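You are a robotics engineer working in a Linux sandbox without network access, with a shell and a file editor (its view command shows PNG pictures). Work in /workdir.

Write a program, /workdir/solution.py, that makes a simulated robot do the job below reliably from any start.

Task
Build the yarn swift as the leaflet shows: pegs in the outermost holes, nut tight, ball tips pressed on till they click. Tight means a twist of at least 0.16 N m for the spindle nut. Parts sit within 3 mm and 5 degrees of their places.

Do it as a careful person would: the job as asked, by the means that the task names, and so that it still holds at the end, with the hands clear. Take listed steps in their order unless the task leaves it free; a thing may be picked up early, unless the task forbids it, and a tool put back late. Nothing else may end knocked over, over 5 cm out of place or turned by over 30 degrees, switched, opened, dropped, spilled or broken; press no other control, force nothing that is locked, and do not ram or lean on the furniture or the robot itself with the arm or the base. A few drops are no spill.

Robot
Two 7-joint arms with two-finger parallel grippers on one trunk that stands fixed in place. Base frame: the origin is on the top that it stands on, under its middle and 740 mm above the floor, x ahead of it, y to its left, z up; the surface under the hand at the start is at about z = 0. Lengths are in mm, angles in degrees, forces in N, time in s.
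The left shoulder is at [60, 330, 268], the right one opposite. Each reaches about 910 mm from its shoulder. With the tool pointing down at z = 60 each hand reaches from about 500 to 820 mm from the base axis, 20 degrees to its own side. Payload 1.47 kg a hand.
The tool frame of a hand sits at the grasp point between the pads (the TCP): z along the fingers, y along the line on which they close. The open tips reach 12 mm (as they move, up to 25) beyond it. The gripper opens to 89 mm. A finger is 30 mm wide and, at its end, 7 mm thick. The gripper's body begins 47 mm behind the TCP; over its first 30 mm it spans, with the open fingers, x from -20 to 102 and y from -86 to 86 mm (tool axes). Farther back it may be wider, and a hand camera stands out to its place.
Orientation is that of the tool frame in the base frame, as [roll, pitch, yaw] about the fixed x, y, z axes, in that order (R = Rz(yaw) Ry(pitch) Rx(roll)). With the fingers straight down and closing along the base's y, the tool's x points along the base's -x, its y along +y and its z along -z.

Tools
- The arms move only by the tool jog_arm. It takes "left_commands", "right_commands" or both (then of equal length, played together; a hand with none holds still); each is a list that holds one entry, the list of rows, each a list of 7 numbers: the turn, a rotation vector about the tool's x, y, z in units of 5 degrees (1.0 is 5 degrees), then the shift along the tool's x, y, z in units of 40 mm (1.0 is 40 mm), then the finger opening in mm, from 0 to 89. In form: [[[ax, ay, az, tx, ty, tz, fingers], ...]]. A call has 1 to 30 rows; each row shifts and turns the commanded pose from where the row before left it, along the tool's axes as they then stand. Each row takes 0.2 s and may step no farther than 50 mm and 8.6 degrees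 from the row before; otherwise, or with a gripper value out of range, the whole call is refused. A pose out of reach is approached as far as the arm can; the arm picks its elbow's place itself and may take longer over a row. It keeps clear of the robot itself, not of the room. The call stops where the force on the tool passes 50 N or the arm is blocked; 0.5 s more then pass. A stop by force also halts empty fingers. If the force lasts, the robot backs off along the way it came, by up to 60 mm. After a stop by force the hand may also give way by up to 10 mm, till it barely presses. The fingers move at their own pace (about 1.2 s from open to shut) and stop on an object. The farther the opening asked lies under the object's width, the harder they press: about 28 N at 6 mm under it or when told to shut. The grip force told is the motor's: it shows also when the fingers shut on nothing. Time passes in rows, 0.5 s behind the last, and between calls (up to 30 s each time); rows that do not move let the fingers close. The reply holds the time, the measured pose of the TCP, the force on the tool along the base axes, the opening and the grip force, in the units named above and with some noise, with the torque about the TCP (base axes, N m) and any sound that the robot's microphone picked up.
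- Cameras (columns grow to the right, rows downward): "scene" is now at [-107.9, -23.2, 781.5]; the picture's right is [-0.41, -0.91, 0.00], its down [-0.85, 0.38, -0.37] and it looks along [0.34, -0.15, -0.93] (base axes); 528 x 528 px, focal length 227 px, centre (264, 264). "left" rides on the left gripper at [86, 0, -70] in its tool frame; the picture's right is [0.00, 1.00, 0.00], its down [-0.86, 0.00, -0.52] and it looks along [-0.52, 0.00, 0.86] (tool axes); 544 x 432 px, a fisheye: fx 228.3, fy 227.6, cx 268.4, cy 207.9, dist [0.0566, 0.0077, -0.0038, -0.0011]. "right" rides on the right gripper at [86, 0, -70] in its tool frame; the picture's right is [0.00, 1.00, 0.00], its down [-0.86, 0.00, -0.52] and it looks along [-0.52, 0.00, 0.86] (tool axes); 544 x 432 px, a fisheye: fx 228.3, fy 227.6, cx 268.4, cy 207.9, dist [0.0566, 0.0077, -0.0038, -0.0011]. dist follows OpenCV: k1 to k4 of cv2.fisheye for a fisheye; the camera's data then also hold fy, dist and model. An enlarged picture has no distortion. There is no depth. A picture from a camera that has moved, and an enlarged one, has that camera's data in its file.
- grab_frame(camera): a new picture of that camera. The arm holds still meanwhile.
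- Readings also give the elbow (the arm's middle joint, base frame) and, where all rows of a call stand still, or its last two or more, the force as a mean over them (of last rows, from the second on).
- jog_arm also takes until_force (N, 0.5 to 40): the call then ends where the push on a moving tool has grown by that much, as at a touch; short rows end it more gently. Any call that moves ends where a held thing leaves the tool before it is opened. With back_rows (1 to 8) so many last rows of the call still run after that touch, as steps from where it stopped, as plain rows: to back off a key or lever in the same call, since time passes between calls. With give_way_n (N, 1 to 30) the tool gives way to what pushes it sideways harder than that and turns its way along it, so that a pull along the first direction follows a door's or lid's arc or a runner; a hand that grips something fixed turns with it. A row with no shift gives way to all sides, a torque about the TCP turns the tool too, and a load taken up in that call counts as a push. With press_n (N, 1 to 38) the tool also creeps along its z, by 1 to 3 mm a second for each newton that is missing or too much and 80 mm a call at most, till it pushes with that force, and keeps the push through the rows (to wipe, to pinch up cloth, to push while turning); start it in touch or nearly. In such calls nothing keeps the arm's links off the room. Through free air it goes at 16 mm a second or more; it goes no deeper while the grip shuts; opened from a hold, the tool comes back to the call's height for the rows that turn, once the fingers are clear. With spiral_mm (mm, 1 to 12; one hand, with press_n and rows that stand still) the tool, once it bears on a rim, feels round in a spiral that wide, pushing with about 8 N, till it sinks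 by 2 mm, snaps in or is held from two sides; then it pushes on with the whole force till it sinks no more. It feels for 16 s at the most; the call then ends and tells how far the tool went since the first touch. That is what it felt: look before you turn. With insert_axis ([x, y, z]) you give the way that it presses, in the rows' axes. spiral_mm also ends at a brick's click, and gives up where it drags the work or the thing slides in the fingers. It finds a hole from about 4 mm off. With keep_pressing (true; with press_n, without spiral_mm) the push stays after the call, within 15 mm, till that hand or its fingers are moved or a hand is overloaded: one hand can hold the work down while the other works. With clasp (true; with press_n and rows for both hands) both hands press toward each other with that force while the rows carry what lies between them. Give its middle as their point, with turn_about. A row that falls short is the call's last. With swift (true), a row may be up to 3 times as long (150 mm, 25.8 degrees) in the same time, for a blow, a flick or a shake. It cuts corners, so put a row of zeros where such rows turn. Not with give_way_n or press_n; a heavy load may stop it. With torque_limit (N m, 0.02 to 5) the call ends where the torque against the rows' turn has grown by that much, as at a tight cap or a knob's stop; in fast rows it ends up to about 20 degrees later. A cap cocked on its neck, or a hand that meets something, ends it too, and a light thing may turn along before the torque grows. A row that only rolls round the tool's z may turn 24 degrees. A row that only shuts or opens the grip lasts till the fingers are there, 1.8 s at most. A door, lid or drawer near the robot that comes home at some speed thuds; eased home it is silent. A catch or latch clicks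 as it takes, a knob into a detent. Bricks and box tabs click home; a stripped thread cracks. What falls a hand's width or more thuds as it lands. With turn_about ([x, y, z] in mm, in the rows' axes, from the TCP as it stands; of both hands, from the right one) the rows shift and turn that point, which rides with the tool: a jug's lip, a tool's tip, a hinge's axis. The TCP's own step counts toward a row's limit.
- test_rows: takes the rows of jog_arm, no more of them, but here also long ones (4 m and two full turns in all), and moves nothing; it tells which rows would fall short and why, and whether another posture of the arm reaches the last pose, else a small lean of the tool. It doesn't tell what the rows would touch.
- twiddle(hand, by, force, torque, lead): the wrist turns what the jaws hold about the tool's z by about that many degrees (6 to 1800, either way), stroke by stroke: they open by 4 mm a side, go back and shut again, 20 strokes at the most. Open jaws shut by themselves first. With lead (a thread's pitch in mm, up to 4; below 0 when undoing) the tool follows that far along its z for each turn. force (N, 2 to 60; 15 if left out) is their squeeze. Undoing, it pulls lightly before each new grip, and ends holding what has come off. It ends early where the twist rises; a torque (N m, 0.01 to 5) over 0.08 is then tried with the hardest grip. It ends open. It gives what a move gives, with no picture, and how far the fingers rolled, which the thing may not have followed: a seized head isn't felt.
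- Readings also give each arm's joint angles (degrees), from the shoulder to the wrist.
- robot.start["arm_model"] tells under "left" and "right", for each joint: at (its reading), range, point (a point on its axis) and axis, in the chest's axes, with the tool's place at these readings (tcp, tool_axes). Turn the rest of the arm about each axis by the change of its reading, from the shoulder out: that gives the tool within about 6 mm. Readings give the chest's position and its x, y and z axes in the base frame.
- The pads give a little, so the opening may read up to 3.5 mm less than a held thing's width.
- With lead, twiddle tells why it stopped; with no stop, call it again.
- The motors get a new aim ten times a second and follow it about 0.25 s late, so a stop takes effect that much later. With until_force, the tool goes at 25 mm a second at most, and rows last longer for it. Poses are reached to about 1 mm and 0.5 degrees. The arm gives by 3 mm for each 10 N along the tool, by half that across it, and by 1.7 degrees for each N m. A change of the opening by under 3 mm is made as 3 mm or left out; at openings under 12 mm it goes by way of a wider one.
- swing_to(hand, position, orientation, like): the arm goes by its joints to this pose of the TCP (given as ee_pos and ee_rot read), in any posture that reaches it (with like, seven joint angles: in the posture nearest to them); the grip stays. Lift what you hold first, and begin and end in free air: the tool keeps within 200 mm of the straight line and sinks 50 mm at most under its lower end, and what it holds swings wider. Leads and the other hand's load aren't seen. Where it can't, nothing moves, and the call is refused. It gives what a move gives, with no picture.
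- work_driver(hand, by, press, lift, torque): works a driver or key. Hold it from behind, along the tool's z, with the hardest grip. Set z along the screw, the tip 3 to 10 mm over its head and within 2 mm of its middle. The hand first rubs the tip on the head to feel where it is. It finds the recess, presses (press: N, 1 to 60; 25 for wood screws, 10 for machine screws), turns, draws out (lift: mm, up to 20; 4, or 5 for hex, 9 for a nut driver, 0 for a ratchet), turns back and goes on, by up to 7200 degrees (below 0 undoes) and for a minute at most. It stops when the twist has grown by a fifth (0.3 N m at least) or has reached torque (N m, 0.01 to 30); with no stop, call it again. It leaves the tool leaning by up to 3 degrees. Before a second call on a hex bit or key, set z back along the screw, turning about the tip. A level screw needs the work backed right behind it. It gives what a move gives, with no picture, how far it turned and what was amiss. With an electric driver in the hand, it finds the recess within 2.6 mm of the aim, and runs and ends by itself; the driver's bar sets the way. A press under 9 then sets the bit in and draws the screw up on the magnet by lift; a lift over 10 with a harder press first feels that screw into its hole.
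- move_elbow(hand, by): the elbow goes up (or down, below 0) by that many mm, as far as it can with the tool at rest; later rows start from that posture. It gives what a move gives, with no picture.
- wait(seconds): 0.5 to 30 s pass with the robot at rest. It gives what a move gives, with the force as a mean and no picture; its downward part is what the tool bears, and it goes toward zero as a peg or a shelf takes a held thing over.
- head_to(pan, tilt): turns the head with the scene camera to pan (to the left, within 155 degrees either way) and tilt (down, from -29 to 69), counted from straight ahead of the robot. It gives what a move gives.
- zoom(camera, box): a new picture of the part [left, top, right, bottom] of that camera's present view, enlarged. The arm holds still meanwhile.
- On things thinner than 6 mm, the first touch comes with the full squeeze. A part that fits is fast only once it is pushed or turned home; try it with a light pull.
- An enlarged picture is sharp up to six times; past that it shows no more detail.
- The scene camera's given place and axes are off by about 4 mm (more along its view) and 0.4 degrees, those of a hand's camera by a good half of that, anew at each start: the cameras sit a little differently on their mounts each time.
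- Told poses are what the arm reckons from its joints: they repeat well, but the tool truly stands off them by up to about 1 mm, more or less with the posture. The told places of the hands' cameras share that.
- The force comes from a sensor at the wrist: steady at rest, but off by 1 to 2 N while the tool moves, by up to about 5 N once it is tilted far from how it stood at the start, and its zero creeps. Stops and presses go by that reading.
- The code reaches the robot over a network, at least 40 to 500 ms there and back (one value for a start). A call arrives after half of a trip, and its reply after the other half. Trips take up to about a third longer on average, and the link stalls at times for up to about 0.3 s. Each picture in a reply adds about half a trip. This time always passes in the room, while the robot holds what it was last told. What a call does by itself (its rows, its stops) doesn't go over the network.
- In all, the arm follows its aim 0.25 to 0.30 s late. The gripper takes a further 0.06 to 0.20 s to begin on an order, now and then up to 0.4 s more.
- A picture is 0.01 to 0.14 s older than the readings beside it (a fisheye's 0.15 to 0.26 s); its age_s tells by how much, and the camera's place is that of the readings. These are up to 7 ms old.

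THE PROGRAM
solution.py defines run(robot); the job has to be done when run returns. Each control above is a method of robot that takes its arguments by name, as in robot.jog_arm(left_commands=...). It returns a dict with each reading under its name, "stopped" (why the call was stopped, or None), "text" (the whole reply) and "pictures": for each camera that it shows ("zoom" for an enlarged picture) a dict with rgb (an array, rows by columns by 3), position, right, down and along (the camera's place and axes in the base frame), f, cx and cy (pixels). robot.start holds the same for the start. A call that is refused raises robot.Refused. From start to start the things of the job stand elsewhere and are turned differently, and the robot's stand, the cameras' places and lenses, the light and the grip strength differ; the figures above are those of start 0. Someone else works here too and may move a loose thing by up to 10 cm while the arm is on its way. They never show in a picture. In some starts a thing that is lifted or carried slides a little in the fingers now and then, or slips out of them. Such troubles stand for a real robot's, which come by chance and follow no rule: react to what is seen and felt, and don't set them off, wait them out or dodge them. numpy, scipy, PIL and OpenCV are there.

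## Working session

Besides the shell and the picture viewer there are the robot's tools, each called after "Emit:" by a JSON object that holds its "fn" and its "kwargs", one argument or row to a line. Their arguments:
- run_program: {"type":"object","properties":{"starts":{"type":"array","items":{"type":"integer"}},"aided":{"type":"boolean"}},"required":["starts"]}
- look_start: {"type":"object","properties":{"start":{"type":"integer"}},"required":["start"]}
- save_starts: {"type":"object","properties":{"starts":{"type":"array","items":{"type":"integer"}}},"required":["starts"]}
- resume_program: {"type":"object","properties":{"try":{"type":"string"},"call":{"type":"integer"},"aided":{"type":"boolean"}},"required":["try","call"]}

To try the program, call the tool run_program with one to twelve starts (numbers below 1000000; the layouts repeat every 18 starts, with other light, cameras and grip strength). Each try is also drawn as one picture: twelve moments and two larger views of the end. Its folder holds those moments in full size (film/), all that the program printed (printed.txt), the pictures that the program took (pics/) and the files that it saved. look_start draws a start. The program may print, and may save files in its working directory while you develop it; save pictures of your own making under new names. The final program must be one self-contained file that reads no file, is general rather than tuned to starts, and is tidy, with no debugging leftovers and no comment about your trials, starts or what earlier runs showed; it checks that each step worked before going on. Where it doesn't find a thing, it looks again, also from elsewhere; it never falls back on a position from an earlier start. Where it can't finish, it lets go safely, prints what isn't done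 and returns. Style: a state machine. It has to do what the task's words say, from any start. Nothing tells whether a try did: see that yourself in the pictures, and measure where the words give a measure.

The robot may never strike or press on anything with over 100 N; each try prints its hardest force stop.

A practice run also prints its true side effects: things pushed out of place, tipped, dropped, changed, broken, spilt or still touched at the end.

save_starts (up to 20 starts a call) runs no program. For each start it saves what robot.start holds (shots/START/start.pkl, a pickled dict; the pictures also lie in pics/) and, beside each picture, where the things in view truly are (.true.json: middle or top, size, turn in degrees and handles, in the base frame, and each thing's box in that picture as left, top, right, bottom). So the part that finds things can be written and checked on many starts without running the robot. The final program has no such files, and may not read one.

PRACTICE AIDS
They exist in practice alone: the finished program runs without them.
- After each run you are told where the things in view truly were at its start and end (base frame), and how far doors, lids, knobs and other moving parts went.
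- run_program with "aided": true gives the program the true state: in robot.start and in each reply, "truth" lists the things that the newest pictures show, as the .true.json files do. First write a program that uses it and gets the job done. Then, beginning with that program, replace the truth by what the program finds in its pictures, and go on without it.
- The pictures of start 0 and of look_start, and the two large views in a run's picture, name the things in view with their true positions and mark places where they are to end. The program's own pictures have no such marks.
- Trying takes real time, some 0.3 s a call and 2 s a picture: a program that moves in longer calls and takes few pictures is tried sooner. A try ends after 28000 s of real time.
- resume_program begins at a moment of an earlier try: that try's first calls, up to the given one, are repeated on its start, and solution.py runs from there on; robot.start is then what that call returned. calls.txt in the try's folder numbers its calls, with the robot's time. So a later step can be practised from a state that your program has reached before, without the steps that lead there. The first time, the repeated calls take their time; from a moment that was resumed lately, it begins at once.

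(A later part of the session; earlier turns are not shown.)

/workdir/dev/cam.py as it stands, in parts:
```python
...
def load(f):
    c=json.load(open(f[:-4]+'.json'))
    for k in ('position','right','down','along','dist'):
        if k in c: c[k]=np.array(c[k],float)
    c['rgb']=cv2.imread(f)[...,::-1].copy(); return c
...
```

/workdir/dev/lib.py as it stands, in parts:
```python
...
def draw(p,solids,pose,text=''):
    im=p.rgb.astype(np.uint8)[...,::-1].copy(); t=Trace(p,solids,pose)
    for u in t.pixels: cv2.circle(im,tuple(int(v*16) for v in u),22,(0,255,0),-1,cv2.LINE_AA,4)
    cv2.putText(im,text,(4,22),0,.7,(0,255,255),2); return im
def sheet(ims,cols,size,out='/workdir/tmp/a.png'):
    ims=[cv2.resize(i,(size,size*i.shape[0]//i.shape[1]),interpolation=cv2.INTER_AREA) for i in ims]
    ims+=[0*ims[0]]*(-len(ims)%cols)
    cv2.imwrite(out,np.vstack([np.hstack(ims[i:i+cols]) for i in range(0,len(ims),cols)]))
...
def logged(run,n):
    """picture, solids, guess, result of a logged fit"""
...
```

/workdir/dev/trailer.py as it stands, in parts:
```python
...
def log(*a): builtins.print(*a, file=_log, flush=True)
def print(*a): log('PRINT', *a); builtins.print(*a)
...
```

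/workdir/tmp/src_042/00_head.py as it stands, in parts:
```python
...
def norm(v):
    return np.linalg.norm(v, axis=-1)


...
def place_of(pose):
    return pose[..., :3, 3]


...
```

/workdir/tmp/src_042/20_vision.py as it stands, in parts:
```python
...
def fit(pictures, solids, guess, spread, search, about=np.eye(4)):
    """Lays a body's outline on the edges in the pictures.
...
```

```bash
cd /workdir && cat dev/lib.py dev/trailer.py dev/build.py; ls runs | tail -40
```

```text
import glob, json, sys, time, pickle, os
for _f in sorted(glob.glob('/workdir/src/*.py')): exec(compile(open(_f).read(), _f, 'exec'))
np.set_printoptions(precision=2, suppress=True, linewidth=160)
def load(f):
    c=json.load(open(f[:-4]+'.json'))
    for k in ('position','right','down','along','dist'):
        if k in c: c[k]=np.array(c[k],float)
    c['rgb']=cv2.imread(f)[...,::-1].copy(); return c
def pic(run,i,mount=np.eye(4)): return Picture(load(glob.glob(f'/workdir/runs/{run}*/pics/{i:03d}_*.png')[0]),mount)
def draw(p,solids,pose,text=''):
    im=p.rgb.astype(np.uint8)[...,::-1].copy(); t=Trace(p,solids,pose)
    for u in t.pixels: cv2.circle(im,tuple(int(v*16) for v in u),22,(0,255,0),-1,cv2.LINE_AA,4)
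    cv2.putText(im,text,(4,22),0,.7,(0,255,255),2); return im
def sheet(ims,cols,size,out='/workdir/tmp/a.png'):
    ims=[cv2.resize(i,(size,size*i.shape[0]//i.shape[1]),interpolation=cv2.INTER_AREA) for i in ims]
    ims+=[0*ims[0]]*(-len(ims)%cols)
    cv2.imwrite(out,np.vstack([np.hstack(ims[i:i+cols]) for i in range(0,len(ims),cols)]))
class FakeRobot:
    class Refused(Exception): pass
    def __init__(s,st): s.start=pickle.load(open(f'/workdir/shots/{st}/start.pkl','rb'))
def fake_room(st):
    r=FakeRobot(st); rd={k:v for k,v in r.start.items() if k!='pictures'}
    hands=[Hand(r,n,rd) for n in('left','right')]; room=Room(hands,pickle.load(open('/workdir/tmp/sides.pkl','rb'))[st]); room.parts=[]
    L=pickle.load(open('/workdir/tmp/layouts.pkl','rb'))[st]
    for k,v in L.items():
        v=sorted(v,key=lambda p:p[1,3]); names={'foot':['base','foot'],'arm':['lower arm','upper arm']}.get(k,[k]*4)
        room.parts+=[Part(n,p) for n,p in zip(names,v)]
    room.parts+=[Part('peg',L['rack'][0]@frame((x,0,22))) for x in RACK_PLACES]
    return room
def topview(room,extra=(),text=''):
    im=np.full((300,620,3),255,np.uint8); y0=room.table_sides[1]+60
    def px(p): return (int((y0-p[1])*.4),int((650-p[0])*.4))
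    def box(o,c):
        h=np.array(o.half,float)
        if h[0]==0 and abs(o.pose[2,2])<.5: cv2.line(im,px(carry(o.pose,-h)),px(carry(o.pose,h)),(0,160,0),5)
        elif h[0]==0: cv2.circle(im,px(place_of(o.pose)),int(o.radius*.4),c,1)
        else: cv2.polylines(im,[cv2.convexHull(np.array([px(carry(o.pose,h*[a,b,d])) for a in(-1,1) for b in(-1,1) for d in(-1,1)]))],True,c,1)
    for o in room.walls()+MAST+room.columns(): box(o,(0,0,0))
    for p in room.parts:
        for o in obstacles_of(p.name,p.pose): box(o,(0,0,200) if p.name=='ball' else (150,80,0))
    for n,p in extra:
        for o in obstacles_of(n,p): box(o,(0,160,0))
    cv2.putText(im,text,(4,18),0,.55,(0,0,0),1); return im
def state(run,call):
    G=globals()
    class U(pickle.Unpickler):
        def persistent_load(s,i): return None if i=='robot' else G[i]
    return U(open(glob.glob(f'/workdir/runs/{run}*/state_{call:04d}.pkl')[0],'rb')).load()[0]
def logged(run,n):
    """picture, solids, guess, result of a logged fit"""
    d=glob.glob(f'/workdir/runs/{run}*')[0]
    rec=[r for r in pickle.load(open(d+'/fits.pkl','rb')) if r[0]==n][0]; told,pose,gr=rec[2][0]
    best=None
    for f in glob.glob(d+'/pics/*zoom.json'):
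        c=json.load(open(f)); e=norm(np.array(c['position'])-place_of(told))+norm(np.array(c['along'])-told[:3,2])*50
        if e<.5:
            P=Picture(load(f[:-5]+'.png'),inv(told)@pose,gr); k=(abs(P.project(carry(rec[4],[0,0,np.mean([s[1][0] if s[0]=='Drum' else 10 for s in rec[7]])]))-272).max())
            if best is None or k<best[0]: best=(k,P)
    return best[1],[globals()[a](*b) for a,b in rec[7]],rec[3],rec[4]
from scipy.spatial import cKDTree
def dims(factory,views,free=None):
    """views: (picture, pose, free axes 'xyz')"""
    d=np.array(factory.__defaults__,float); d0=d.copy(); poses=[v[1] for v in views]
    for it in range(7):
        T=[]
        for k,(P,_,ax) in enumerate(views):
            r=fit([P],factory(*d),poses[k],[5*('x' in ax),5*('y' in ax),5*('z' in ax),0,0,0],(3*('x' in ax),3*('y' in ax),0) if it==0 else (0,0,0)); poses[k]=r.pose
            t=Trace(P,factory(*d),r.pose); t.snap(P.slopes(1.3),1.4 if it<3 else .6); T.append(t)
        def res(v):
            out=[]
            for k,(P,_,ax) in enumerate(views):
                t=T[k]; X=poses[k]@frame(v[len(d)+3*k:][:3]*[a in ax for a in 'xyz']); eye=carry(inv(X),place_of(P.pose))
                pts,tg=(np.vstack(a) for a in zip(*(e for s in factory(*v[:len(d)]) for e in s.edges(eye))))
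                _,j=cKDTree(pts).query(t.points); pts,tg=pts[j],tg[j]
                u=P.project(carry(X,pts)); n=unit((P.project(carry(X,pts+.1*tg))-u)[:,::-1]*[1,-1]); n*=np.sign(np.sum(n*t.normals,1))[:,None]
                out.append(t.weights*np.sum((u-t.edges)*n,1)/t.scale)
            return np.concatenate(out)
        v=np.r_[d,np.zeros(3*len(views))]; r=res(v); J=np.clip(np.stack([(res(v+1e-3*e)-r)/1e-3 for e in np.eye(len(v))],1),-4,4); w=1/(1+(r/.3)**2)
        v=v-np.linalg.solve(J.T@(w[:,None]*J)+.3*np.eye(len(v)),J.T@(w*r)); d=v[:len(d)]
        poses=[X@frame(v[len(d)+3*k:][:3]) for k,X in enumerate(poses)]
    print(factory.__name__,dict(zip(factory.__code__.co_varnames,d.round(2).tolist())))
    ims=[]
    for (P,G,ax),X in zip(views,poses):
        r=fit([P],factory(*d),X,[5,5,5,0,0,0],(0,0,0)); print('  ',place_of(X),place_of(inv(G)@X),'free',place_of(inv(X)@r.pose),'%.2f'%r.support); ims.append(draw(P,factory(*d),X))
    return ims
def gather(runs,want):
    """(run, fit number, who, picture, solids, result) of logged fits for which want(who, solids, rec) holds"""
    out=[]
    for d in runs:
        recs=pickle.load(open(d+'/fits.pkl','rb')); pics=[(f,json.load(open(f))) for f in sorted(glob.glob(d+'/pics/*zoom.json'))]
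        who={int(l.split()[1]):l.split()[2] for l in open(d+'/log.txt') if l.startswith('  fit ')}
        for r in recs:
            S=[globals()[a](*b) for a,b in r[7]]
            if not want(who[r[0]],S,r): continue
            told,pose,gr=r[2][0]; best=None
            for f,c in pics:
                if norm(np.array(c['position'])-place_of(told))+norm(np.array(c['along'])-told[:3,2])*50<.05:
                    P=Picture(load(f[:-5]+'.png'),inv(told)@pose,gr); best=P
            if best: out.append((d[-2:],r[0],who[r[0]],best,S,r[4]))
    return out


# ======== development wrapper
import builtins, pickle, io, base64, zlib, time, traceback, os
np.set_printoptions(precision=1, suppress=True, linewidth=200)
_log = open('log.txt', 'w')
def log(*a): builtins.print(*a, file=_log, flush=True)
def print(*a): log('PRINT', *a); builtins.print(*a)
_G = globals(); _N = {'calls': 0, 'fits': 0, 'sheet': []}
class _Proxy:
    def __init__(s, r): s._r = r; s.start = r.start; s.Refused = r.Refused
    def __getattr__(s, name):
        def f(**k):
            _N['calls'] += 1
            h = k.get('hand') or k.get('camera') or ('left' if 'left_commands' in k else 'right')
            try: o = getattr(s._r, name)(**k)
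            except s.Refused as e: log(' ', _N['calls'], name, 'REFUSED', e); raise
            if name in ('zoom', 'grab_frame'): return o
            ex = {a: b for a, b in k.items() if 'commands' not in a and a not in ('hand', 'position', 'orientation', 'like')}
            g = lambda w: np.array(o[h + '_' + w])
            txt = [l for l in o['text'].split('\n') if l.strip() and not l.startswith(('left_', 'right_', 'chest', 'head pan', 'time_s', 'right joints', 'left joints'))]
            log(' ', _N['calls'], '%.0fs' % o['time_s'], name[:5], h[0], len(k[h + '_commands'][0]) if name == 'jog_arm' else '', ex or '', g('ee_pos'), g('ee_rot'), 'F', g('contact_force'), 'T', (g('ft_torque') * 100).round().astype(int), 'w', g('width'), g('finger_force'), *[t[:22] if 'changed by as much' in t else t for t in txt])
            return o
        return f
class _P(pickle.Pickler):
    def persistent_id(s, o):
        if isinstance(o, _Proxy): return 'robot'
        if isinstance(o, type) and _G.get(o.__name__) is o: return o.__name__
class _U(pickle.Unpickler):
    def persistent_load(s, i): return s.robot if i == 'robot' else _G[i]
def _draw(p, solids, pose, text):
    im = p.rgb.astype(np.uint8)[..., ::-1].copy()
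    for u in Trace(p, solids, pose).pixels: cv2.circle(im, tuple(int(v * 16) for v in u), 24, (0, 255, 0), -1, cv2.LINE_AA, 4)
    cv2.putText(im, text, (4, 28), 0, .9, (0, 255, 255), 2); return im
_fit = fit
def fit(pictures, solids, guess, spread, search, *k):
    r = _fit(pictures, solids, guess, spread, search, *k); _N['fits'] += 1
    who = traceback.extract_stack()[-2].name
    if who.startswith('<'): who = traceback.extract_stack()[-3].name
    log('  fit', _N['fits'], who, 'sup %.2f' % r.support, 'n', len(r.traces[0].points), 'at', place_of(r.pose), 'd', place_of(inv(guess) @ r.pose), turn_between(guess, r.pose))
    cv2.imwrite('fit_%03d.jpg' % _N['fits'], _draw(pictures[0], solids, r.pose, '%d %s %.2f' % (_N['fits'], who, r.support)))
    _FITS.append((_N['fits'], _N['calls'], [(p.told, p.pose, p.gripper) for p in pictures], guess, r.pose, spread, search, [(type(x).__name__, tuple(x)) for x in solids])); pickle.dump(_FITS, open('fits.pkl', 'wb'))
    return r
_FITS = []
_shows = shows
def shows(*a):
    r = _shows(*a); log('  shows %.2f' % r); return r
_fit_mount = fit_mount
def fit_mount(*a):
    m, p = _fit_mount(*a); log('  mount', place_of(m), (turn_between(np.eye(4), m) * 10), 'body', place_of(p), yaw_of(p)); return m, p
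_follow = Push.follow
def _f(s, poses):
    _follow(s, poses); log('     push F %.1f h %.1f' % (s.force, s.height), np.array(s.drift), 'rock' if traceback.extract_stack()[-2].name == 'rock' else '')
Push.follow = _f
def _wrap(name):
    f = getattr(Job, name)
    def g(self):
        if not _N.get('depth'):
            b = io.BytesIO(); _P(b).dump((self, name)); open('state_%04d.pkl' % _N['calls'], 'wb').write(b.getvalue())
        log('STATE', name, 'call', _N['calls'], 'built', len(self.built), self.part.name if self.part else '')
        try: return f(self)
        except Trouble as t: log('TROUBLE', t); raise
    g.__name__ = name; setattr(Job, name, g)
import inspect, re
for _n in _STATES: _wrap(_n)
_run = run
def run(robot):
    r = _Proxy(robot)
    try:
        if _RESUME:
            u = _U(io.BytesIO(zlib.decompress(base64.b64decode(_RESUME[1])))); u.robot = r; job, name = u.load(); _N['calls'] = _RESUME[0]
            if 'experiment' in _G: return experiment(job, name)
            if hasattr(job, 'run'): return job.run(getattr(job, name))
            state = getattr(job, name)
            while state: state = state()
        else: _run(r)
    except Exception:
        log(traceback.format_exc()); builtins.print(traceback.format_exc()[-400:])
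import sys,glob,re,base64,zlib
# build.py final | dev [rundir call [experiment.py]]
src=''.join(open(f).read() for f in sorted(glob.glob('/workdir/src/*.py')))
if sys.argv[1]!='final':
    states=re.findall(r'    def (\w+)\(self\):',src[src.index('# -- states'):])
    states=[s for s in states if s not in('seat_pose','let_go')]
    res=None
    if len(sys.argv)>2:
        c=int(sys.argv[3]); res=(c,base64.b64encode(zlib.compress(open(glob.glob(f'/workdir/runs/{sys.argv[2]}*/state_{c:04d}.pkl')[0],'rb').read())).decode())
    src+=f'\n_STATES={states}\n_RESUME={res!r}\n'+open('/workdir/dev/trailer.py').read()
    if len(sys.argv)>4: src+=open(sys.argv[4]).read()
compile(src,'solution.py','exec'); open('/workdir/solution.py','w').write(src)
038_start61
038_start64
038_start65
039_start54
039_start64
039_start66
039_start67
039_start68
039_start69
039_start70
039_start71
039_start72
039_start73
039_start74
039_start75
040_start76
040_start77
040_start78
040_start79
040_start80
040_start81
040_start82
040_start83
040_start84
040_start85
040_start86
040_start87
041_start80
042_start88
042_start89
042_start90
042_start91
042_start92
042_start93
042_start94
042_start95
042_start96
042_start97
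042_start98
042_start99
```

```bash
cd /workdir && cat > tmp/locs.py <<'E'
import glob,re,pickle,sys,numpy as np
rows=[]
for d in sorted(glob.glob('runs/03[3679]_*')+glob.glob('runs/04*_*')):
    try: recs={r[0]:r for r in pickle.load(open(d+'/fits.pkl','rb'))}
    except Exception: continue
    for l in open(d+'/log.txt'):
        m=re.match(r'  fit (\d+) locate sup ([\d.]+) n (\d+)',l)
        if m:
            r=recs[int(m[1])]; s=r[7]
            kind='spindle' if s[0][1][0]==95 else 'stud' if s[0][1][0]==80 else 'arm' if s[0][0]=='Block' else 'hole'
            rows.append((kind,d[5:],int(m[1]),float(m[2]),int(m[3]),np.linalg.norm((r[4]-r[3])[:2,3])))
for k in ('spindle','stud','arm','hole'):
    R=[r for r in rows if r[0]==k]
    s=np.array([r[3] for r in R]); sh=np.array([r[5] for r in R])
    print(k,len(R),'support pct',np.percentile(s,[0,1,5,25,50]).round(2),'shift pct',np.percentile(sh,[50,75,95,99,100]).round(1))
    for r in R:
        if r[3]<.68 or r[5]>(4 if k=='spindle' else 9): print('   ',r[1:5],round(r[5],1))
E
python3 tmp/locs.py
```

```text
spindle 416 support pct [0.57 0.8  0.86 0.93 0.99] shift pct [ 0.5  0.8  1.9  3.  14.6]
    ('042_start89', 29, 0.57, 42) 13.7
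    ('042_start89', 30, 0.58, 42) 11.0
    ('042_start89', 34, 0.91, 42) 14.6
stud 64 support pct [0.81 0.82 0.84 0.91 0.94] shift pct [ 2.9  4.3  7.5 10.1 10.4]
    ('042_start90', 158, 0.97, 70) 10.4
    ('042_start90', 164, 0.97, 68) 9.9
arm 111 support pct [0.66 0.71 0.87 0.91 0.94] shift pct [2.  2.6 6.8 7.6 9.1]
    ('039_start71', 136, 0.96, 103) 9.1
    ('042_start88', 79, 0.66, 100) 3.0
hole 111 support pct [1. 1. 1. 1. 1.] shift pct [0.1 0.1 0.5 1.7 1.8]
```

```bash
cd /workdir && cat > tmp/t.py <<'E'
exec(open('/workdir/dev/lib.py').read())
ims=[]
for n in (29,30,34):
    P,S,G,Rr=logged('042_start89',n)
    for srch in (4,13):
        r=fit([P],S,G,(5,5,0,0,0,0),(srch,srch,0)); print(n,srch,round(r.support,2),place_of(r.pose-G))
        ims.append(draw(P,S,r.pose,f'{n} s{srch} {r.support:.2f}'))
sheet(ims,3,420)
E
python3 tmp/t.py
```

```text
29 4 0.81 [-0.44 -0.15  0.  ]
29 13 0.57 [13.67  1.15  0.  ]
30 4 0.45 [-4.89  1.05  0.  ]
30 13 0.58 [-10.97  -0.52   0.  ]
34 4 0.29 [ 1.67 -3.29  0.  ]
34 13 0.91 [-14.6    0.47   0.  ]
```

View /workdir/tmp/a.png

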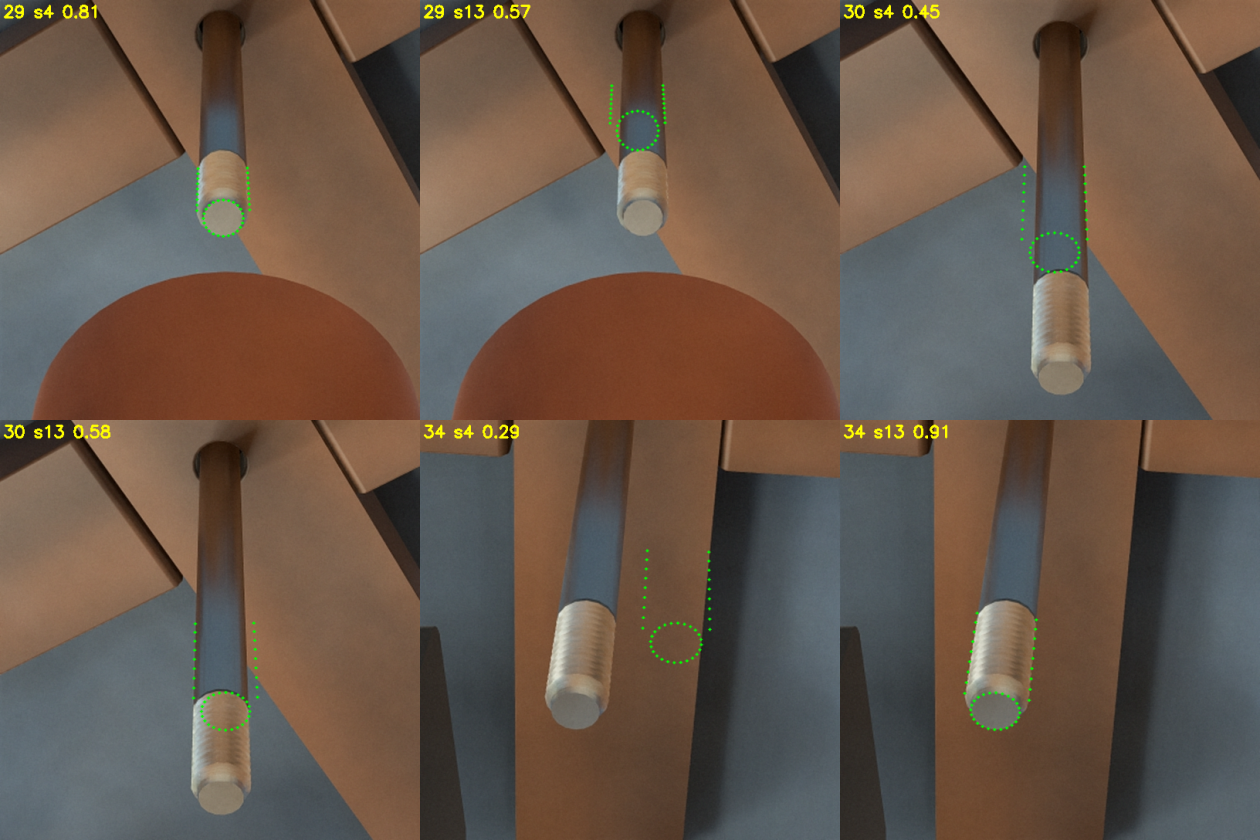

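```bash
cd /workdir && ls runs/042_start89 | grep -v -e fit_ -e state_; grep -h TROUBLE runs/03[67]_*/log.txt runs/042_*/log.txt | sort | uniq -c | sort -rn | head -30; cat src/40_room.py
```

```text
calls.txt
film
film.png
fits.pkl
log.txt
pics
printed.txt
solution.py
      9 TROUBLE the washer cannot be brought to its place
      8 TROUBLE the spacer is not where it was seen
      7 TROUBLE the foot cannot be brought to its place from where it seems to lie
      6 TROUBLE the lower arm is not in the fingers as it was taken
      5 TROUBLE the left arm was stopped: stopped (left hand): the held thing left the tool; the commanded pose is now the measured one
      5 TROUBLE the base is not where it was seen
      4 TROUBLE the washer did not go down to its place
      4 TROUBLE the washer cannot be brought to its place from where it seems to lie
      4 TROUBLE the right arm was stopped: stopped (right hand): the held thing left the tool; the commanded pose is now the measured one
      4 TROUBLE the ball does not go home
      3 TROUBLE the lower arm did not go over the spindle
      3 TROUBLE the lower arm did not go down to its place
      3 TROUBLE the fingers did not close on the washer
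      3 TROUBLE the ball is not where it was seen
      2 TROUBLE the washer is not where it was seen
      2 TROUBLE the right hand was stopped: stopped in row 6 (right hand): the held thing left the tool; the commanded pose is now the measured one
      2 TROUBLE the right hand was stopped: stopped in row 6 (right hand): the force on the tool changed by as much as was asked; the commanded pose now lies on the row's line, as far along as the tool got
      2 TROUBLE the right hand was stopped: stopped in row 3 (right hand): the held thing left the tool; the commanded pose is now the measured one
      2 TROUBLE the peg is not in the fingers as it was taken
      2 TROUBLE the nut does not run down
      2 TROUBLE the left hand was stopped: stopped in row 6 (left hand): the held thing left the tool; the commanded pose is now the measured one
      2 TROUBLE the left hand was stopped: stopped in row 4 (left hand): the held thing left the tool; the commanded pose is now the measured one
      2 TROUBLE the foot was not found
      2 TROUBLE the foot did not go down to its place
      2 TROUBLE the fingers did not close on the ball
      2 TROUBLE the ball is not in its place
      1 TROUBLE the spacer is not seen on the spindle
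      1 TROUBLE the spacer is not in the fingers as it was taken
      1 TROUBLE the spacer is not in its place
      1 TROUBLE the spacer has left the fingers


# ---------------------------------------------------------------- keeping clear of things

# A box about a pose; radius rounds its upright edges outward and pad all of them.
Obstacle = namedtuple('Obstacle', 'pose half radius pad', defaults=(0., 0.))
TABLE_FAR, WALL_GAP = 750., 85.
# Nearer than this to the other arm, or to a shoulder's column, the robot may refuse a move.
ARM_GAP, COLUMN_GAP = 64., 16.
LEAFLET_SLANT, LEAFLET_LEAN = 305., 30.


def post(x, y, radius, bottom, top):
    return Obstacle(frame((x, y, (bottom + top) / 2)), (0, 0, (top - bottom) / 2), radius)


MAST = [post(0, 0, 52, 0, 98), Obstacle(nudge([-72, 0, 450, 0, -4.6, 0]), (0, 0, 380), 34.)]


def obstacles_of(name, pose):
    kind = KINDS[name]
    if name == 'leaflet':
        sheet = pose @ nudge([0, 0, 0, -LEAFLET_LEAN, 0, 0]) @ frame((0, 0, LEAFLET_SLANT / 2))
        return [Obstacle(sheet, (kind.length / 2, 2, LEAFLET_SLANT / 2)),
                Obstacle(pose @ frame((0, 230, kind.top / 2)), (kind.length / 2, 80, kind.top / 2))]
    middle, half = pose @ frame((0, 0, (kind.bottom + kind.top) / 2)), (kind.top - kind.bottom) / 2
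    if not kind.length:
        return [Obstacle(middle, (0, 0, half), kind.width / 2)]
    found = [Obstacle(middle, (kind.length / 2, kind.width / 2, half))]
    if name == 'base':
        found.append(Obstacle(pose @ frame((0, 0, SPINDLE_TOP / 2)), (0, 0, SPINDLE_TOP / 2), 4.))
    return found


def gaps(obstacles, balls):
    """The least distance between the obstacles and each row of balls (x, y, z, radius)."""
    centres = balls[..., :3].reshape(-1, 3).T
    least = np.full(centres.shape[1], 999.)
    for o in obstacles:
        x, y, z = abs(o.pose[:3, :3].T @ (centres - place_of(o.pose)[:, None])) - np.reshape(o.half, (3, 1))
        side = np.sqrt(np.maximum(x, 0) ** 2 + np.maximum(y, 0) ** 2) + np.minimum(np.maximum(x, y), 0) - o.radius
        gap = np.sqrt(np.maximum(side, 0) ** 2 + np.maximum(z, 0) ** 2) + np.minimum(np.maximum(side, z), 0)
        least = np.minimum(least, gap - o.pad)
    return (least.reshape(balls.shape[:-1]) - balls[..., 3]).min(-1)


def placed(poses, balls):
    """Balls given in a frame, at each of that frame's poses."""
    centres = balls[:, :3] @ np.swapaxes(poses[..., :3, :3], -1, -2) + place_of(poses)[..., None, :]
    return np.concatenate([centres, np.broadcast_to(balls[:, 3:], centres.shape[:-1] + (1,))], -1)


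def part_balls(name):
    kind = KINDS[name]
    if kind.length:
        end = (kind.length - kind.width) / 2 + 4
        return np.array([(x, 0, kind.top / 2, kind.width / 2) for x in np.linspace(-end, end, int(end / 10))])
    heights = np.arange(kind.bottom + 7, kind.top, 14) if name == 'peg' else [kind.top / 2]
    return np.array([(0, 0, z, kind.width / 2) for z in heights])


def gripper_balls(opening):
    pad, tip, knuckle = opening / 2, tip_reach(opening), 33 + .43 * opening
    half = [(x, pad + 3.5, tip - 4, 4) for x in (-11, 0, 11)]
    half += [(x, pad + 6, tip - back, 6.5) for x in (-9, 9) for back in (15, 27)]
    half += [(0, pad + 16, -14, 15), (0, knuckle, -34, 16), (0, 28, -64, 20), (0, 16, -112, 34), (-34, 8, -92, 20)]
    middle = [(0, 0, -66, 19), (50, 0, -80, 18), (86, 0, -72, 20), (0, 0, -160, 44)]
    return np.array(half + [(x, -y, z, r) for x, y, z, r in half] + middle)


def arm_balls(chain, q):
    """Balls along the upper arm and along the rest of the arm, and the tool's poses."""
    points, axes, tool = chain.forward(q)
    shoulder, top, elbow, wrist, hub = (points[:, j] for j in (1, 2, 3, 4, 6))
    fore = unit(axes[:, 4] * np.sign(dot(axes[:, 4], wrist - elbow))[:, None])

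    def stack(*balls):
        return np.stack([np.c_[centre, np.full(len(q), radius)] for centre, radius in balls], 1)

    upper = stack((shoulder, 68), *((shoulder + (top - shoulder) * share, 62) for share in (.25, .5, .75)))
    rest = stack((elbow, 80), *((wrist - fore * back, 56) for back in (280, 210, 140, 70)), (wrist, 60),
                 (hub, 44), (hub - tool[:, :3, 2] * 50, 48), (hub - tool[:, :3, 2] * 97, 56))
    return upper, rest, tool


def shortest_way(chain, nodes, clearance, margin):
    """The joint angles on the way from the first node to the second; near these two it may pass closer than margin."""
    allowed = np.minimum(clearance(nodes) - 3, margin)
    cost = norm((nodes[:, None] - nodes) * [1, 1, 1, .7, .3, .3, .3]) + 25
    clear = set()
    while True:
        before = dijkstra(cost, indices=0, return_predecessors=True)[1]
        if before[1] < 0:
            return None
        path = [1]
        while path[0]:
            path.insert(0, before[path[0]])
        for a, b in set(zip(path, path[1:])) - clear:
            line = np.linspace(nodes[a], nodes[b], 6 + int(abs(nodes[b] - nodes[a]).max() / 2))
            gone = np.r_[0, np.cumsum(norm(np.diff(place_of(chain.forward(line)[2]), axis=0)))] * margin / 250
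            needed = np.minimum(allowed[a] + gone, allowed[b] + gone[-1] - gone)
            if np.any(clearance(line) < np.minimum(needed, margin)):
                cost[a, b] = cost[b, a] = 0
                break
            clear.add((a, b))
        else:
            return nodes[path[1:]]


class Room:
    """What stands where, and ways for the arms between it."""
    MARGIN = 25.

    def __init__(self, hands, table_sides):
        self.hands, self.table_sides, self.leeway = hands, table_sides, 0.
        self.parts = [Part(name) for name in KIT]

    def named(self, *names):
        return [part for part in self.parts if part.name in names]

    def missing(self):
        return [part for part in self.parts if part.pose is None]

    def shapes(self, parts):
        return [o for part in parts if part.pose is not None for o in obstacles_of(part.name, part.pose)]

    def take_stock(self, pictures):
        """Looks for the missing parts in pictures from high up.

        Where these show the whole table, dim signs count for a part that was seen before.
        """
        seen, robot = {}, MAST + self.columns()
        for part in self.missing():
            if part in self.racked():
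                continue
            patches = [part.kind.patch] + ['tipped base'] * bool(part.name == 'base' and part.misses)
            if patches[0] not in seen:
                seen[patches[0]] = [(s, place_of(picture.pose)) for picture, patch in product(pictures, patches)
                                    for s in sight(picture, patch)]
            taken = robot + self.shapes(other for other in self.parts if other not in self.racked())
            tall = robot + self.shapes(other for other in self.parts if other.name == 'leaflet'
                                       or other.kind.patch == patches[0] and (other.fitted or other.name == 'peg'))
            free = [s._replace(score=s.score - .12 * sum(norm(place_of(s.pose - miss)) < 15 for miss in part.misses))
                    for s, eye in seen[patches[0]] if gaps(taken, np.array([[*place_of(s.pose)[:2], 3, 6]])) > 0
                    and gaps(tall, np.linspace([*place_of(s.pose), 6], [*eye, 6], 60)) > 0]
            best = max(free, key=lambda s: s.score, default=None)
            if best and best.score > (DIM if part.misses and len(pictures) > 1 else 1):
                part.find(best.pose)
                self.fill_rack()

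    def racked(self):
        """The pegs that have not left the rack."""
        return [peg for peg in self.named('peg') if not (peg.fitted or peg.misses)]

    def fill_rack(self):
        rack, = self.named('rack')
        for peg, x in zip(self.named('peg'), RACK_PLACES):
            if rack.pose is not None and peg in self.racked():
                peg.pose = rack.pose @ frame((x, 0, rack.kind.top))

    def on_table(self, balls):
        x, y = balls[..., 0], balls[..., 1]
        return np.all((x > 0) & (y > self.table_sides[0]) & (y < self.table_sides[1]), -1)

    def walls(self):
        return [Obstacle(frame((0, self.table_sides[0] - WALL_GAP - 500, 0)), (2000, 500, 2000)),
                Obstacle(frame((TABLE_FAR + WALL_GAP + 500, 0, 0)), (500, 2000, 2000))]

    def columns(self):
        return [post(*hand.chain.shoulder[:2], 64, 0, 290) for hand in self.hands]

    def obstacles(self, hand, without=()):
        """Everything that a hand's arm has to keep clear of, but the table."""
        found = self.walls() + MAST + [column._replace(pad=COLUMN_GAP - self.leeway) for column in self.columns()]
        for other in self.hands:
            if other is not hand:
                upper, rest, tool = arm_balls(other.chain, other.joints[None])
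                balls = np.vstack([upper[0], rest[0], placed(tool[0], gripper_balls(other.opening)[-8:])])
                found += [Obstacle(frame(ball[:3]), (0, 0, 0), 0., ball[3] + ARM_GAP - self.leeway) for ball in balls]
        return found + self.shapes(part for part in self.parts if part is not hand.load and part not in without)

    def clearance(self, hand, q, obstacles, tool_balls):
        """How far the arm, with these balls at its tool, keeps from the obstacles and from itself."""
        upper, rest, tool = arm_balls(hand.chain, q)
        carried = placed(tool, tool_balls)
        apart = norm(carried[:, :, None, :3] - upper[:, None, :, :3]) - carried[:, :, None, 3] - upper[:, None, :, 3]
        return np.minimum.reduce([gaps(obstacles, np.hstack([rest, carried])), apart.min((1, 2)),
                                  gaps(self.walls(), upper) + self.MARGIN])

    def route(self, hand, start, goal, obstacles, tool_balls):
        """Joint angles to swing through, one after the other, from start to goal; or None."""
        obstacles = obstacles + [Obstacle(frame((0, 0, -500)), (2000, 2000, 500))]
        ends = hand.chain.forward(np.stack([start, goal]))[2]
        vias = [raised(end, by) for end in ends for by in (40, 90, 150, 220)]
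        vias += [shifted(end, (by, 0, by / 2)) for end in ends for by in (70, 150)]
        vias += [raised(end @ frame(UP * ahead), by) for end in ends if end[2, 2] > -.95
                 for ahead, by in ((60, 70), (-50, 15), (-120, 40))]
        foot = hand.chain.shoulder * [1, 1, 0]
        for share in (0, .5, 1):
            pose = hand.chain.forward((start + (goal - start) * share)[None])[2][0]
            out = unit(place_of(pose) * [1, 1, 0] - foot)
            vias += [frame(foot + out * radius + UP * z, pose[:3, :3])
                     for radius in (240, 340, 440) for z in (200, 290, 380)]
        q, ok = hand.chain.inverse(np.array(vias))
        q = np.vstack([q[ok], *hand.trail])

        def clearance(joints):
            return self.clearance(hand, joints, obstacles, tool_balls)

        for margin in (self.MARGIN, self.MARGIN / 3):
            path = shortest_way(hand.chain, np.vstack([start, goal, q[clearance(q) > margin]]), clearance, margin)
            if path is not None:
                return path
        return None

    def travel(self, hand, goal):
        """Swings a hand, with what it holds, to a pose in free air."""
        q, ok = hand.chain.inverse(goal)
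        obstacles, balls = self.obstacles(hand), gripper_balls(hand.width)
        free = ok[0] and self.clearance(hand, q, obstacles, balls)[0] > -5
        if hand.load:
            balls = np.vstack([balls, placed(hand.load_pose, part_balls(hand.load.name))])
        path = self.route(hand, hand.joints, q[0], obstacles, balls) if free else None
        if path is None:
            raise Trouble(f'the {hand.name} hand has no free way to {place_of(goal).round()}')
        stops, hand.trail = [], [hand.joints, *path]
        for a, b in zip(hand.trail, path):
            count = 1 + int(abs(b - a)[0] / 75)
            stops += [a + (b - a) * (k + 1) / count for k in range(count)]
        for joints in stops[:-1]:
            hand.swing(hand.chain.forward(joints[None])[2][0], joints)
        hand.swing(goal, stops[-1])
```

```bash
cd /workdir && cat src/50_plan.py
```

```text
# ---------------------------------------------------------------- planning

HOVER, LIFT, FINGER_PLAY, FINGER_HALF = 70., 10., 14., 15.
ARM_LEVEL = 70.
QUARTERS = (0, 90, 180, 270)
LOWER_ARM, UPPER_ARM, NUT = 4, 5, 7
TALL = ('base', 'peg')

# A step of the leaflet: the part, the step whose part carries it, and its place on that part.
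Step = namedtuple('Step', 'name on place')
STEPS = [
    Step('base', None, np.eye(4)),
    Step('foot', 0, upright((0, 0, 0), 90)),
    Step('spacer', 0, frame((0, 0, 22))),
    Step('washer', 0, frame((0, 0, 62))),
    Step('lower arm', 0, frame((0, 0, ARM_LEVEL))),
    Step('upper arm', LOWER_ARM, upright((0, 0, 0), 90)),
    Step('washer', 0, frame((0, 0, ARM_LEVEL + 18))),
    Step('nut', 0, frame((0, 0, ARM_LEVEL + 28))),
    *(Step('peg', arm, upright(flat(yaw) * PEG_RADIUS + UP * 18, yaw))
      for arm in (LOWER_ARM, UPPER_ARM) for yaw in (0, 180)),
    *(Step('ball', peg, frame((0, 0, PEG_SHOULDER))) for peg in range(8, 12)),
]

# How a part is taken: the width between the fingers, how low their tips may go, and the choices
# of lean, of the place along a bar and of the camera's heading.
Grip = namedtuple('Grip', 'width floor leans offsets headings', defaults=((0,), (0,)))
GRIPS = {
    'base': Grip(8.2, 58, (0, 15, 28), (0,), range(0, 180, 15)),
    'foot': Grip(40, 2.5, (0, 12), (68,)),
    'lower arm': Grip(34, 2, (0, 12, -12), (44, 70), (180, 0)),
    'upper arm': Grip(34, 2, (0, 12, -12), (44, 70), (180, 0)),
    'spacer': Grip(38, 27, (0, 12, -12)),
    'washer': Grip(32, 1, (0, 7, -7)),
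    'nut': Grip(30.5, 3, (0,)),
    'peg': Grip(14, 45, (0, 15, -15, 30)),
    'ball': Grip(27.8, 1.5, (0, 12, -12)),
}
# Leans, and holds off the pads' middle, that only serve to fetch a small part out of a tight corner.
STEEP_LEANS, EDGE_OFFSETS = (12, 20, 27, 33, -20, -27, -35, -45), (0, 9, -9)
# The hand can lean this far either way at the table, so it rights a fallen part by up to their difference.
LEAST_LEAN, MOST_LEAN = -62, 33
FALLEN_LEANS = (LEAST_LEAN, -45, -20, 0, 20, MOST_LEAN)
FALLEN_OFFSETS = {'base': (34, 60), 'peg': (6, -24, 34), 'ball': (-2,)}
DRAG, DRAG_LEANS = 45., (0, 15, 30, -15, -30, -45, -58)
DRAG_OFFSETS = {'base': (45, -45), 'lower arm': (45, -45), 'foot': (0, 50, -50), 'upper arm': (0, 50, -50),
                'washer': (0, 9), 'nut': (0, 9)}

# A push fit: the heights over its seat at which a part meets its mate, gets tight, stays on by itself
# and is handed over to the fingertips; the steps of force that lead it in, and the most that the fingers' hold bears.
PushFit = namedtuple('PushFit', 'meets tight stays enough forces firm')
PUSH_FITS = {'peg': PushFit(PEG_STEM, 12.5, 10.5, 4, (7, 11, 14), 14),
             'ball': PushFit(PEG_TOP - PEG_SHOULDER, 9.5, 8, 4.5, (3.5, 5, 6.5), 10)}
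PUSH_TILT = 7.


def hover_over(part, picks, slant):
    """From where the hand comes to a part: from over it or, slanting, along the fingers."""
    if part.name in TALL:
        return raised(picks, HOVER * (2 if part.fallen else 1))
    return raised(picks, LIFT) @ frame(UP * (LIFT - HOVER)) if slant else raised(picks, HOVER)


class Move(namedtuple('Move', 'score hand part width hold pick put slant drags', defaults=(False,))):
    """hold is the tool's pose in the part's frame; pick and put are the tool's poses in the room."""

    @property
    def hover(self):
        return hover_over(self.part, self.pick, self.slant)


def grips_of(part, cornered):
    """The grips to try on a part; more of them if it lies where the usual ones don't reach it."""
    grip = GRIPS[part.name]
    if part.fallen:
        offsets = FALLEN_OFFSETS.get(part.name, (0,))
        grip = Grip(44 if part.name == 'spacer' else grip.width, 1.5, FALLEN_LEANS, offsets, (180, 0))
        return [grip if cornered else grip._replace(offsets=offsets[:1], headings=(180,))]
    if cornered and not part.kind.length:
        return [grip._replace(leans=STEEP_LEANS), grip._replace(leans=(0, 7, -7), offsets=EDGE_OFFSETS)]
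    return [grip]


def holds_of(part, grip):
    """Tool poses in a part's frame, each with its drawback."""
    found, toll = [], .06 if part.fallen else 12 / max(*grip.leans, 1)
    own_bar = obstacles_of('base', np.eye(4))[:1] if part.name == 'base' else []
    for lean, offset, heading in product(grip.leans, grip.offsets, grip.headings):
        # The fingers' lower corner stands so near that their slanting edge meets the part low down.
        side, a = math.copysign(1, lean), math.radians(abs(lean))
        beside = min(FINGER_HALF * math.cos(a), min(part.kind.top / 4 - 1, 4) / max(math.tan(a), .01))
        corner = downward((offset, 0, grip.floor) + flat(heading) * side * beside, heading, lean)
        hold = inv(part.rest) @ corner @ frame((-side * FINGER_HALF, 0, -tip_reach(grip.width)))
        if gaps(own_bar, placed(hold, gripper_balls(grip.width + FINGER_PLAY))) > 2:
            found.append((hold, abs(lean) * toll + abs(offset - grip.offsets[0]) / 3))
    return found


def spins(name, pose):
    """A part's pose at each heading that will do as well."""
    turns = upright((0, 0, 0), np.arange(0., 360, 180 if KINDS[name].length else 15))
    return frame(place_of(pose), turns[:, :3, :3] @ pose[:3, :3])


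def alike(part):
    """The poses in which a part would lie just as it does."""
    return spins(part.name, part.pose) if abs(part.pose[2, 2]) > .99 else part.pose[None]


def needs_righting(part):
    return part.fallen and part.name not in TALL


def next_poses(part, target):
    """Where a part may go next: to the target or, if it has to be righted first, less tilted to where it lies."""
    if not needs_righting(part):
        return spins(part.name, target)
    now = round(tilt_of(part.pose))
    least = now + LEAST_LEAN - MOST_LEAN
    tilt = min([rest for rest in RESTS[part.name] if least <= rest < now], default=least)
    return spins(part.name, part.ground @ resting(part.name, tilt))


def rise_over(name, target):
    """How far over its place a part is brought, so that the camera sees that place."""
    if name in PUSH_FITS or tilt_of(target) > 5 or target[2, 3] < 1 and name != 'foot':
        return 60.
    return SPINDLE_TOP - target[2, 3] + (30 if KINDS[name].length else 62 if name == 'spacer' else 42)


def ease(room, hand, stops, obstacles, opening):
    """How well a hand can work at each of some poses: a score and the joint angles.

    stops holds these poses and, alike, the others that it passes on the same errand without a change of posture.
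    """
    q, ok = hand.chain.inverse(np.concatenate(stops))
    first, gap = q[:len(stops[0])], np.full(len(q), -1.)
    ok &= abs(q - np.tile(first, (len(stops), 1))).max(1) < 70
    if ok.any():
        gap[ok] = room.clearance(hand, q[ok], obstacles, gripper_balls(opening))
    score = np.minimum(gap, 20) - np.maximum(abs(q[:, 6]) - 60, 0) / 20 - np.maximum(abs(q[:, 3] - 104) - 64, 0) / 2
    return np.where(gap > 2, score, -np.inf).reshape(len(stops), -1).min(0), first


def stops_for(room, name, puts, target):
    """The tool's poses over a part's place, on it and, where it is pushed on, with the cross tipped."""
    stops = [puts, raised(puts, rise_over(name, target))]
    if name in PUSH_FITS and target[2, 3] > ARM_LEVEL:
        hub = place_of(room.named('base')[0].pose) + UP * ARM_LEVEL
        stops.append(tipping(hub, place_of(target), PUSH_TILT) @ puts)
    return stops


def moves_for(room, hand, part, targets, cornered=False, slant=False):
    """Ways for one hand to bring a part to one of the target poses, which share one place."""
    grips, target = grips_of(part, cornered), targets[0]
    obstacles, opening = room.obstacles(hand, without=[part]), grips[0].width + FINGER_PLAY
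    below = [p for p in room.parts if p.fitted and norm(place_of(p.pose)[:2] - place_of(target)[:2]) < 10]
    beside = room.obstacles(hand, without=[part] + below)
    found = []
    for hold, drawback in (entry for grip in grips for entry in holds_of(part, grip)):
        picks, puts = alike(part) @ hold, targets @ hold
        if not LEAST_LEAN - 1 < math.degrees(math.atan2(-puts[0, 2, 0], -puts[0, 2, 2])) < MOST_LEAN + 1:
            continue
        pick_scores, pick_q = ease(room, hand, [picks, hover_over(part, picks, slant)], obstacles, opening)
        if pick_scores.max() == -np.inf:
            continue
        put_scores, put_q = ease(room, hand, stops_for(room, part.name, puts, target), beside, opening)
        scores = pick_scores[:, None] + put_scores - abs(pick_q[:, None, 6] - put_q[:, 6]) / 40 - drawback
        for i, j in zip(*np.unravel_index(np.argsort(-scores, None)[:4], scores.shape)):
            if scores[i, j] > -np.inf:
                found.append(Move(scores[i, j], hand, part, grips[0].width, hold, picks[i], puts[j], slant))
    return found


def can_carry(room, move):
    """Whether a free way leads to a part that has strayed, and from where a part is lifted to where it is lowered."""
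    hand, name, load_pose = move.hand, move.part.name, inv(move.hold)
    ends = np.stack([move.hover, raised(move.put, rise_over(name, move.put @ load_pose))])
    q, empty = hand.chain.inverse(ends)[0], gripper_balls(hand.width)
    if move.part.misses and room.route(hand, hand.joints, q[0], room.obstacles(hand), empty) is None:
        return False
    if move.drags:
        return True
    balls = np.vstack([gripper_balls(move.width), placed(load_pose, part_balls(name))])
    obstacles = room.obstacles(hand, without=[move.part])
    return room.clearance(hand, q, obstacles, balls).min() > 1 and room.route(hand, *q, obstacles, balls) is not None


def best_of(room, moves):
    return next((move for move in sorted(moves, key=lambda move: -move.score)[:8] if can_carry(room, move)), None)


def moves_toward(room, hand, parts, target):
    return [move for part in parts for move in moves_for(room, hand, part, next_poses(part, target))]


def rank_sites(room, hand, near):
    """Poses for the base foot near a pose, by the room that they leave the swift and the hand."""
    base, = room.named('base')
    grid = lattice(np.arange(-100., 241, 10), np.arange(-200., 201, 10), np.arange(-85., 86, 5))
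    sites = upright(place_of(near) + grid * [1, 1, 0], yaw_of(near) + grid[:, 2])
    fixed = room.walls() + MAST + room.columns()
    lying = fixed + room.shapes(p for p in room.parts if p is not base)
    standing = fixed + room.shapes(room.named('leaflet', 'rack'))
    standing += [post(*place_of(p.pose)[:2], 60 if p.kind.length else 30, 0, 200)
                 for p in room.named('lower arm', 'upper arm', 'washer', 'nut', 'peg', 'ball')]

    def cross(radii, z, radius):
        return np.array([(*(flat(yaw) * r)[:2], z, radius) for yaw in QUARTERS for r in radii])

    ends = placed(sites, cross([PEG_RADIUS], 0, 0))[..., :2]
    spans = norm(ends - hand.chain.shoulder[:2])
    score = np.minimum.reduce([norm(place_of(sites)[:, :2] - hand.chain.shoulder[:2]) - 195,
                               spans.min(1) - 130, 620 - spans.max(1), ends[..., 0].min(1) - 60,
                               ends[..., 1].min(1) - room.table_sides[0], room.table_sides[1] - ends[..., 1].max(1)])
    for obstacles, balls in ((lying, cross(range(30, 140, 26), 11, 22)),
                             (standing, np.vstack([cross(range(80, 210, 25), 78, 19), cross([PEG_RADIUS], 170, 25)]))):
        open_ = score > 0
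        score[open_] = np.minimum(score[open_], gaps(obstacles, placed(sites[open_], balls)))
    score = np.minimum(score, 45) - norm(grid[:, :2]) / 60 - abs(grid[:, 2]) / 40 - 999 * (score < 5)
    while score.max() > -100:
        best = score.argmax()
        yield sites[best]
        score[norm((grid - grid[best]) * [1, 1, 2]) < 35] = -999


def landings(room, worker, part, target):
    """The part as it would lie at free places from which the worker can bring it on; the handiest first."""
    room, (right, left) = copy(room), room.table_sides
    room.parts = [other for other in room.parts if other is not part]
    taken = MAST + room.columns() + room.shapes(room.parts)
    spots = lattice(np.arange(60., 520, 30), np.arange(right + 60, left - 60, 30), [0.])
    spots = spots[gaps(taken, placed(frame(spots), np.array([(0, 0, z, 60) for z in (10, 70, 130)]))) > 0]
    spots = spots[np.argsort(norm(spots - place_of(part.pose + target) / 2))]
    for spot, turn in product(spots[:120:5], (0, 45, -45, 90) if part.fallen or part.kind.length else (0,)):
        landing = Part(part.name, upright(spot, heading_of(worker.chain.shoulder - spot) + turn) @ part.rest)
        balls = placed(landing.pose, part_balls(part.name))
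        if (room.on_table(balls) and gaps(taken, balls) > 15
                and any(move.score > 10 for move in moves_toward(room, worker, [landing], target))):
            yield landing


def best_relay(room, worker, parts, target, slant):
    """A move that sets one of the parts down where the worker can take it."""
    for hand, part in product(sorted(room.hands, key=lambda h: h is not worker), parts):
        choices = (moves_for(room, hand, part, alike(landing), True, slant)
                   for landing in islice(landings(room, worker, part, target), 12))
        for moves in islice(filter(None, choices), 4):
            move = best_of(room, moves)
            if move:
                return move
    return None


def ways_out(room, part):
    """The best free shifts along the table for a cornered part, each with the room that it has after it."""
    taken = [o._replace(pad=40) for o in MAST + room.columns()] + room.shapes(p for p in room.parts if p is not part)
    ways = DRAG * flat(np.arange(0., 360, 15))
    poses = shifted(part.pose, np.linspace(0, 1, 8)[:, None, None] * ways)
    free = gaps(taken, placed(poses, part_balls(part.name)))
    open_ = (free[0] < 50) & (free.min(0) > np.minimum(free[0], 8) - 2)
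    open_ &= room.on_table(place_of(part.pose) + 2 * ways[:, None])
    return sorted(zip(ways[open_], free[-1, open_]), key=lambda entry: -entry[1])[:3]


def best_drag(room, parts):
    """A move that slides one of the parts out of a tight corner under the shut fingertips."""
    found = []
    for hand, part in product(room.hands, parts):
        kind, width, obstacles = part.kind, GRIPS[part.name].width, room.obstacles(hand, without=[part])
        offsets, headings, leans = lattice(DRAG_OFFSETS.get(part.name, (0,)), range(0, 360, 15), DRAG_LEANS).T
        top = place_of(part.ground) + UP * 2 * carry(part.pose, UP * (kind.bottom + kind.top) / 2)[2]
        for (way, free), slant in product(ways_out(room, part), (False, True)):
            picks = downward(top + np.outer(offsets, part.pose[:3, 0] if kind.length else unit(way)), headings, leans)
            picks = picks @ frame(np.outer(np.sign(leans), (-FINGER_HALF, 0, 0)) - UP * SHUT_TIP)
            puts = shifted(picks, way)
            stops = [picks, puts, hover_over(part, puts, slant), hover_over(part, picks, slant)]
            scores = np.minimum(ease(room, hand, stops, obstacles, 0)[0],
                                ease(room, hand, stops[-1:], obstacles, width + FINGER_PLAY)[0])
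            scores += free - abs(leans) / 4 - abs(offsets) / 8
            i = scores.argmax()
            if scores[i] > -np.inf:
                hold = inv(part.pose) @ picks[i]
                found.append(Move(scores[i], hand, part, width, hold, picks[i], puts[i], slant, drags=True))
    return best_of(room, found)


def rehearse(room, hand, site):
    """How many of the steps a hand can do with the base at a site."""
    room, built = copy(room), []
    room.parts = [copy(part) for part in room.parts]
    for step in STEPS:
        target = site if step.on is None else built[step.on].pose @ step.place
        spare = [part for part in room.named(step.name) if not part.fitted]
        move = best_of(room, moves_toward(room, hand, spare, target))
        part = move.part if move else spare[0]
        if not move and (part.kind.length and not part.misses or not any(landings(room, hand, part, target))):
            break
        part.pose, part.fitted = target, True
        built.append(part)
    return len(built)
```

```bash
cd /workdir && for d in runs/029_* runs/03[3679]_* runs/042_*; do grep -m1 -B12 "TROUBLE the .* is not where it was" $d/log.txt | awk -v d=$d '/STATE/{s=$0} /^  [0-9]+ [0-9]+s/{t=$2} /TROUBLE/{print d, t, s, $0}' | tail -1; done | cut -c6-170; ls runs | wc -l
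```

```text
029_start16 126s STATE approach call 57 built 0 base TROUBLE the base is not where it was seen
029_start2 896s STATE bring call 458 built 12 ball TROUBLE the place for the ball is not where it was
029_start3 35s STATE approach call 8 built 0 base TROUBLE the base is not where it was seen
033_start21 349s STATE approach call 225 built 7 nut TROUBLE the nut is not where it was seen
033_start24 1023s STATE approach call 483 built 9 peg TROUBLE the peg is not where it was seen
033_start30 1039s STATE approach call 549 built 10 peg TROUBLE the peg is not where it was seen
036_start48 41s STATE approach call 12 built 0 base TROUBLE the base is not where it was seen
036_start49 708s STATE bring call 334 built 8 peg TROUBLE the place for the peg is not where it was
037_start64 513s STATE approach call 298 built 6 washer TROUBLE the washer is not where it was seen
037_start65   TROUBLE the spacer is not where it was seen
039_start64 113s STATE approach call 53 built 1 foot TROUBLE the foot is not where it was seen
039_start66 101s STATE approach call 45 built 1 foot TROUBLE the foot is not where it was seen
039_start67 98s STATE approach call 39 built 1 foot TROUBLE the foot is not where it was seen
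042_start88 858s STATE approach call 494 built 12 ball TROUBLE the ball is not where it was seen
042_start89   TROUBLE the spacer is not where it was seen
042_start98 1333s STATE approach call 689 built 15 ball TROUBLE the ball is not where it was seen
138
```

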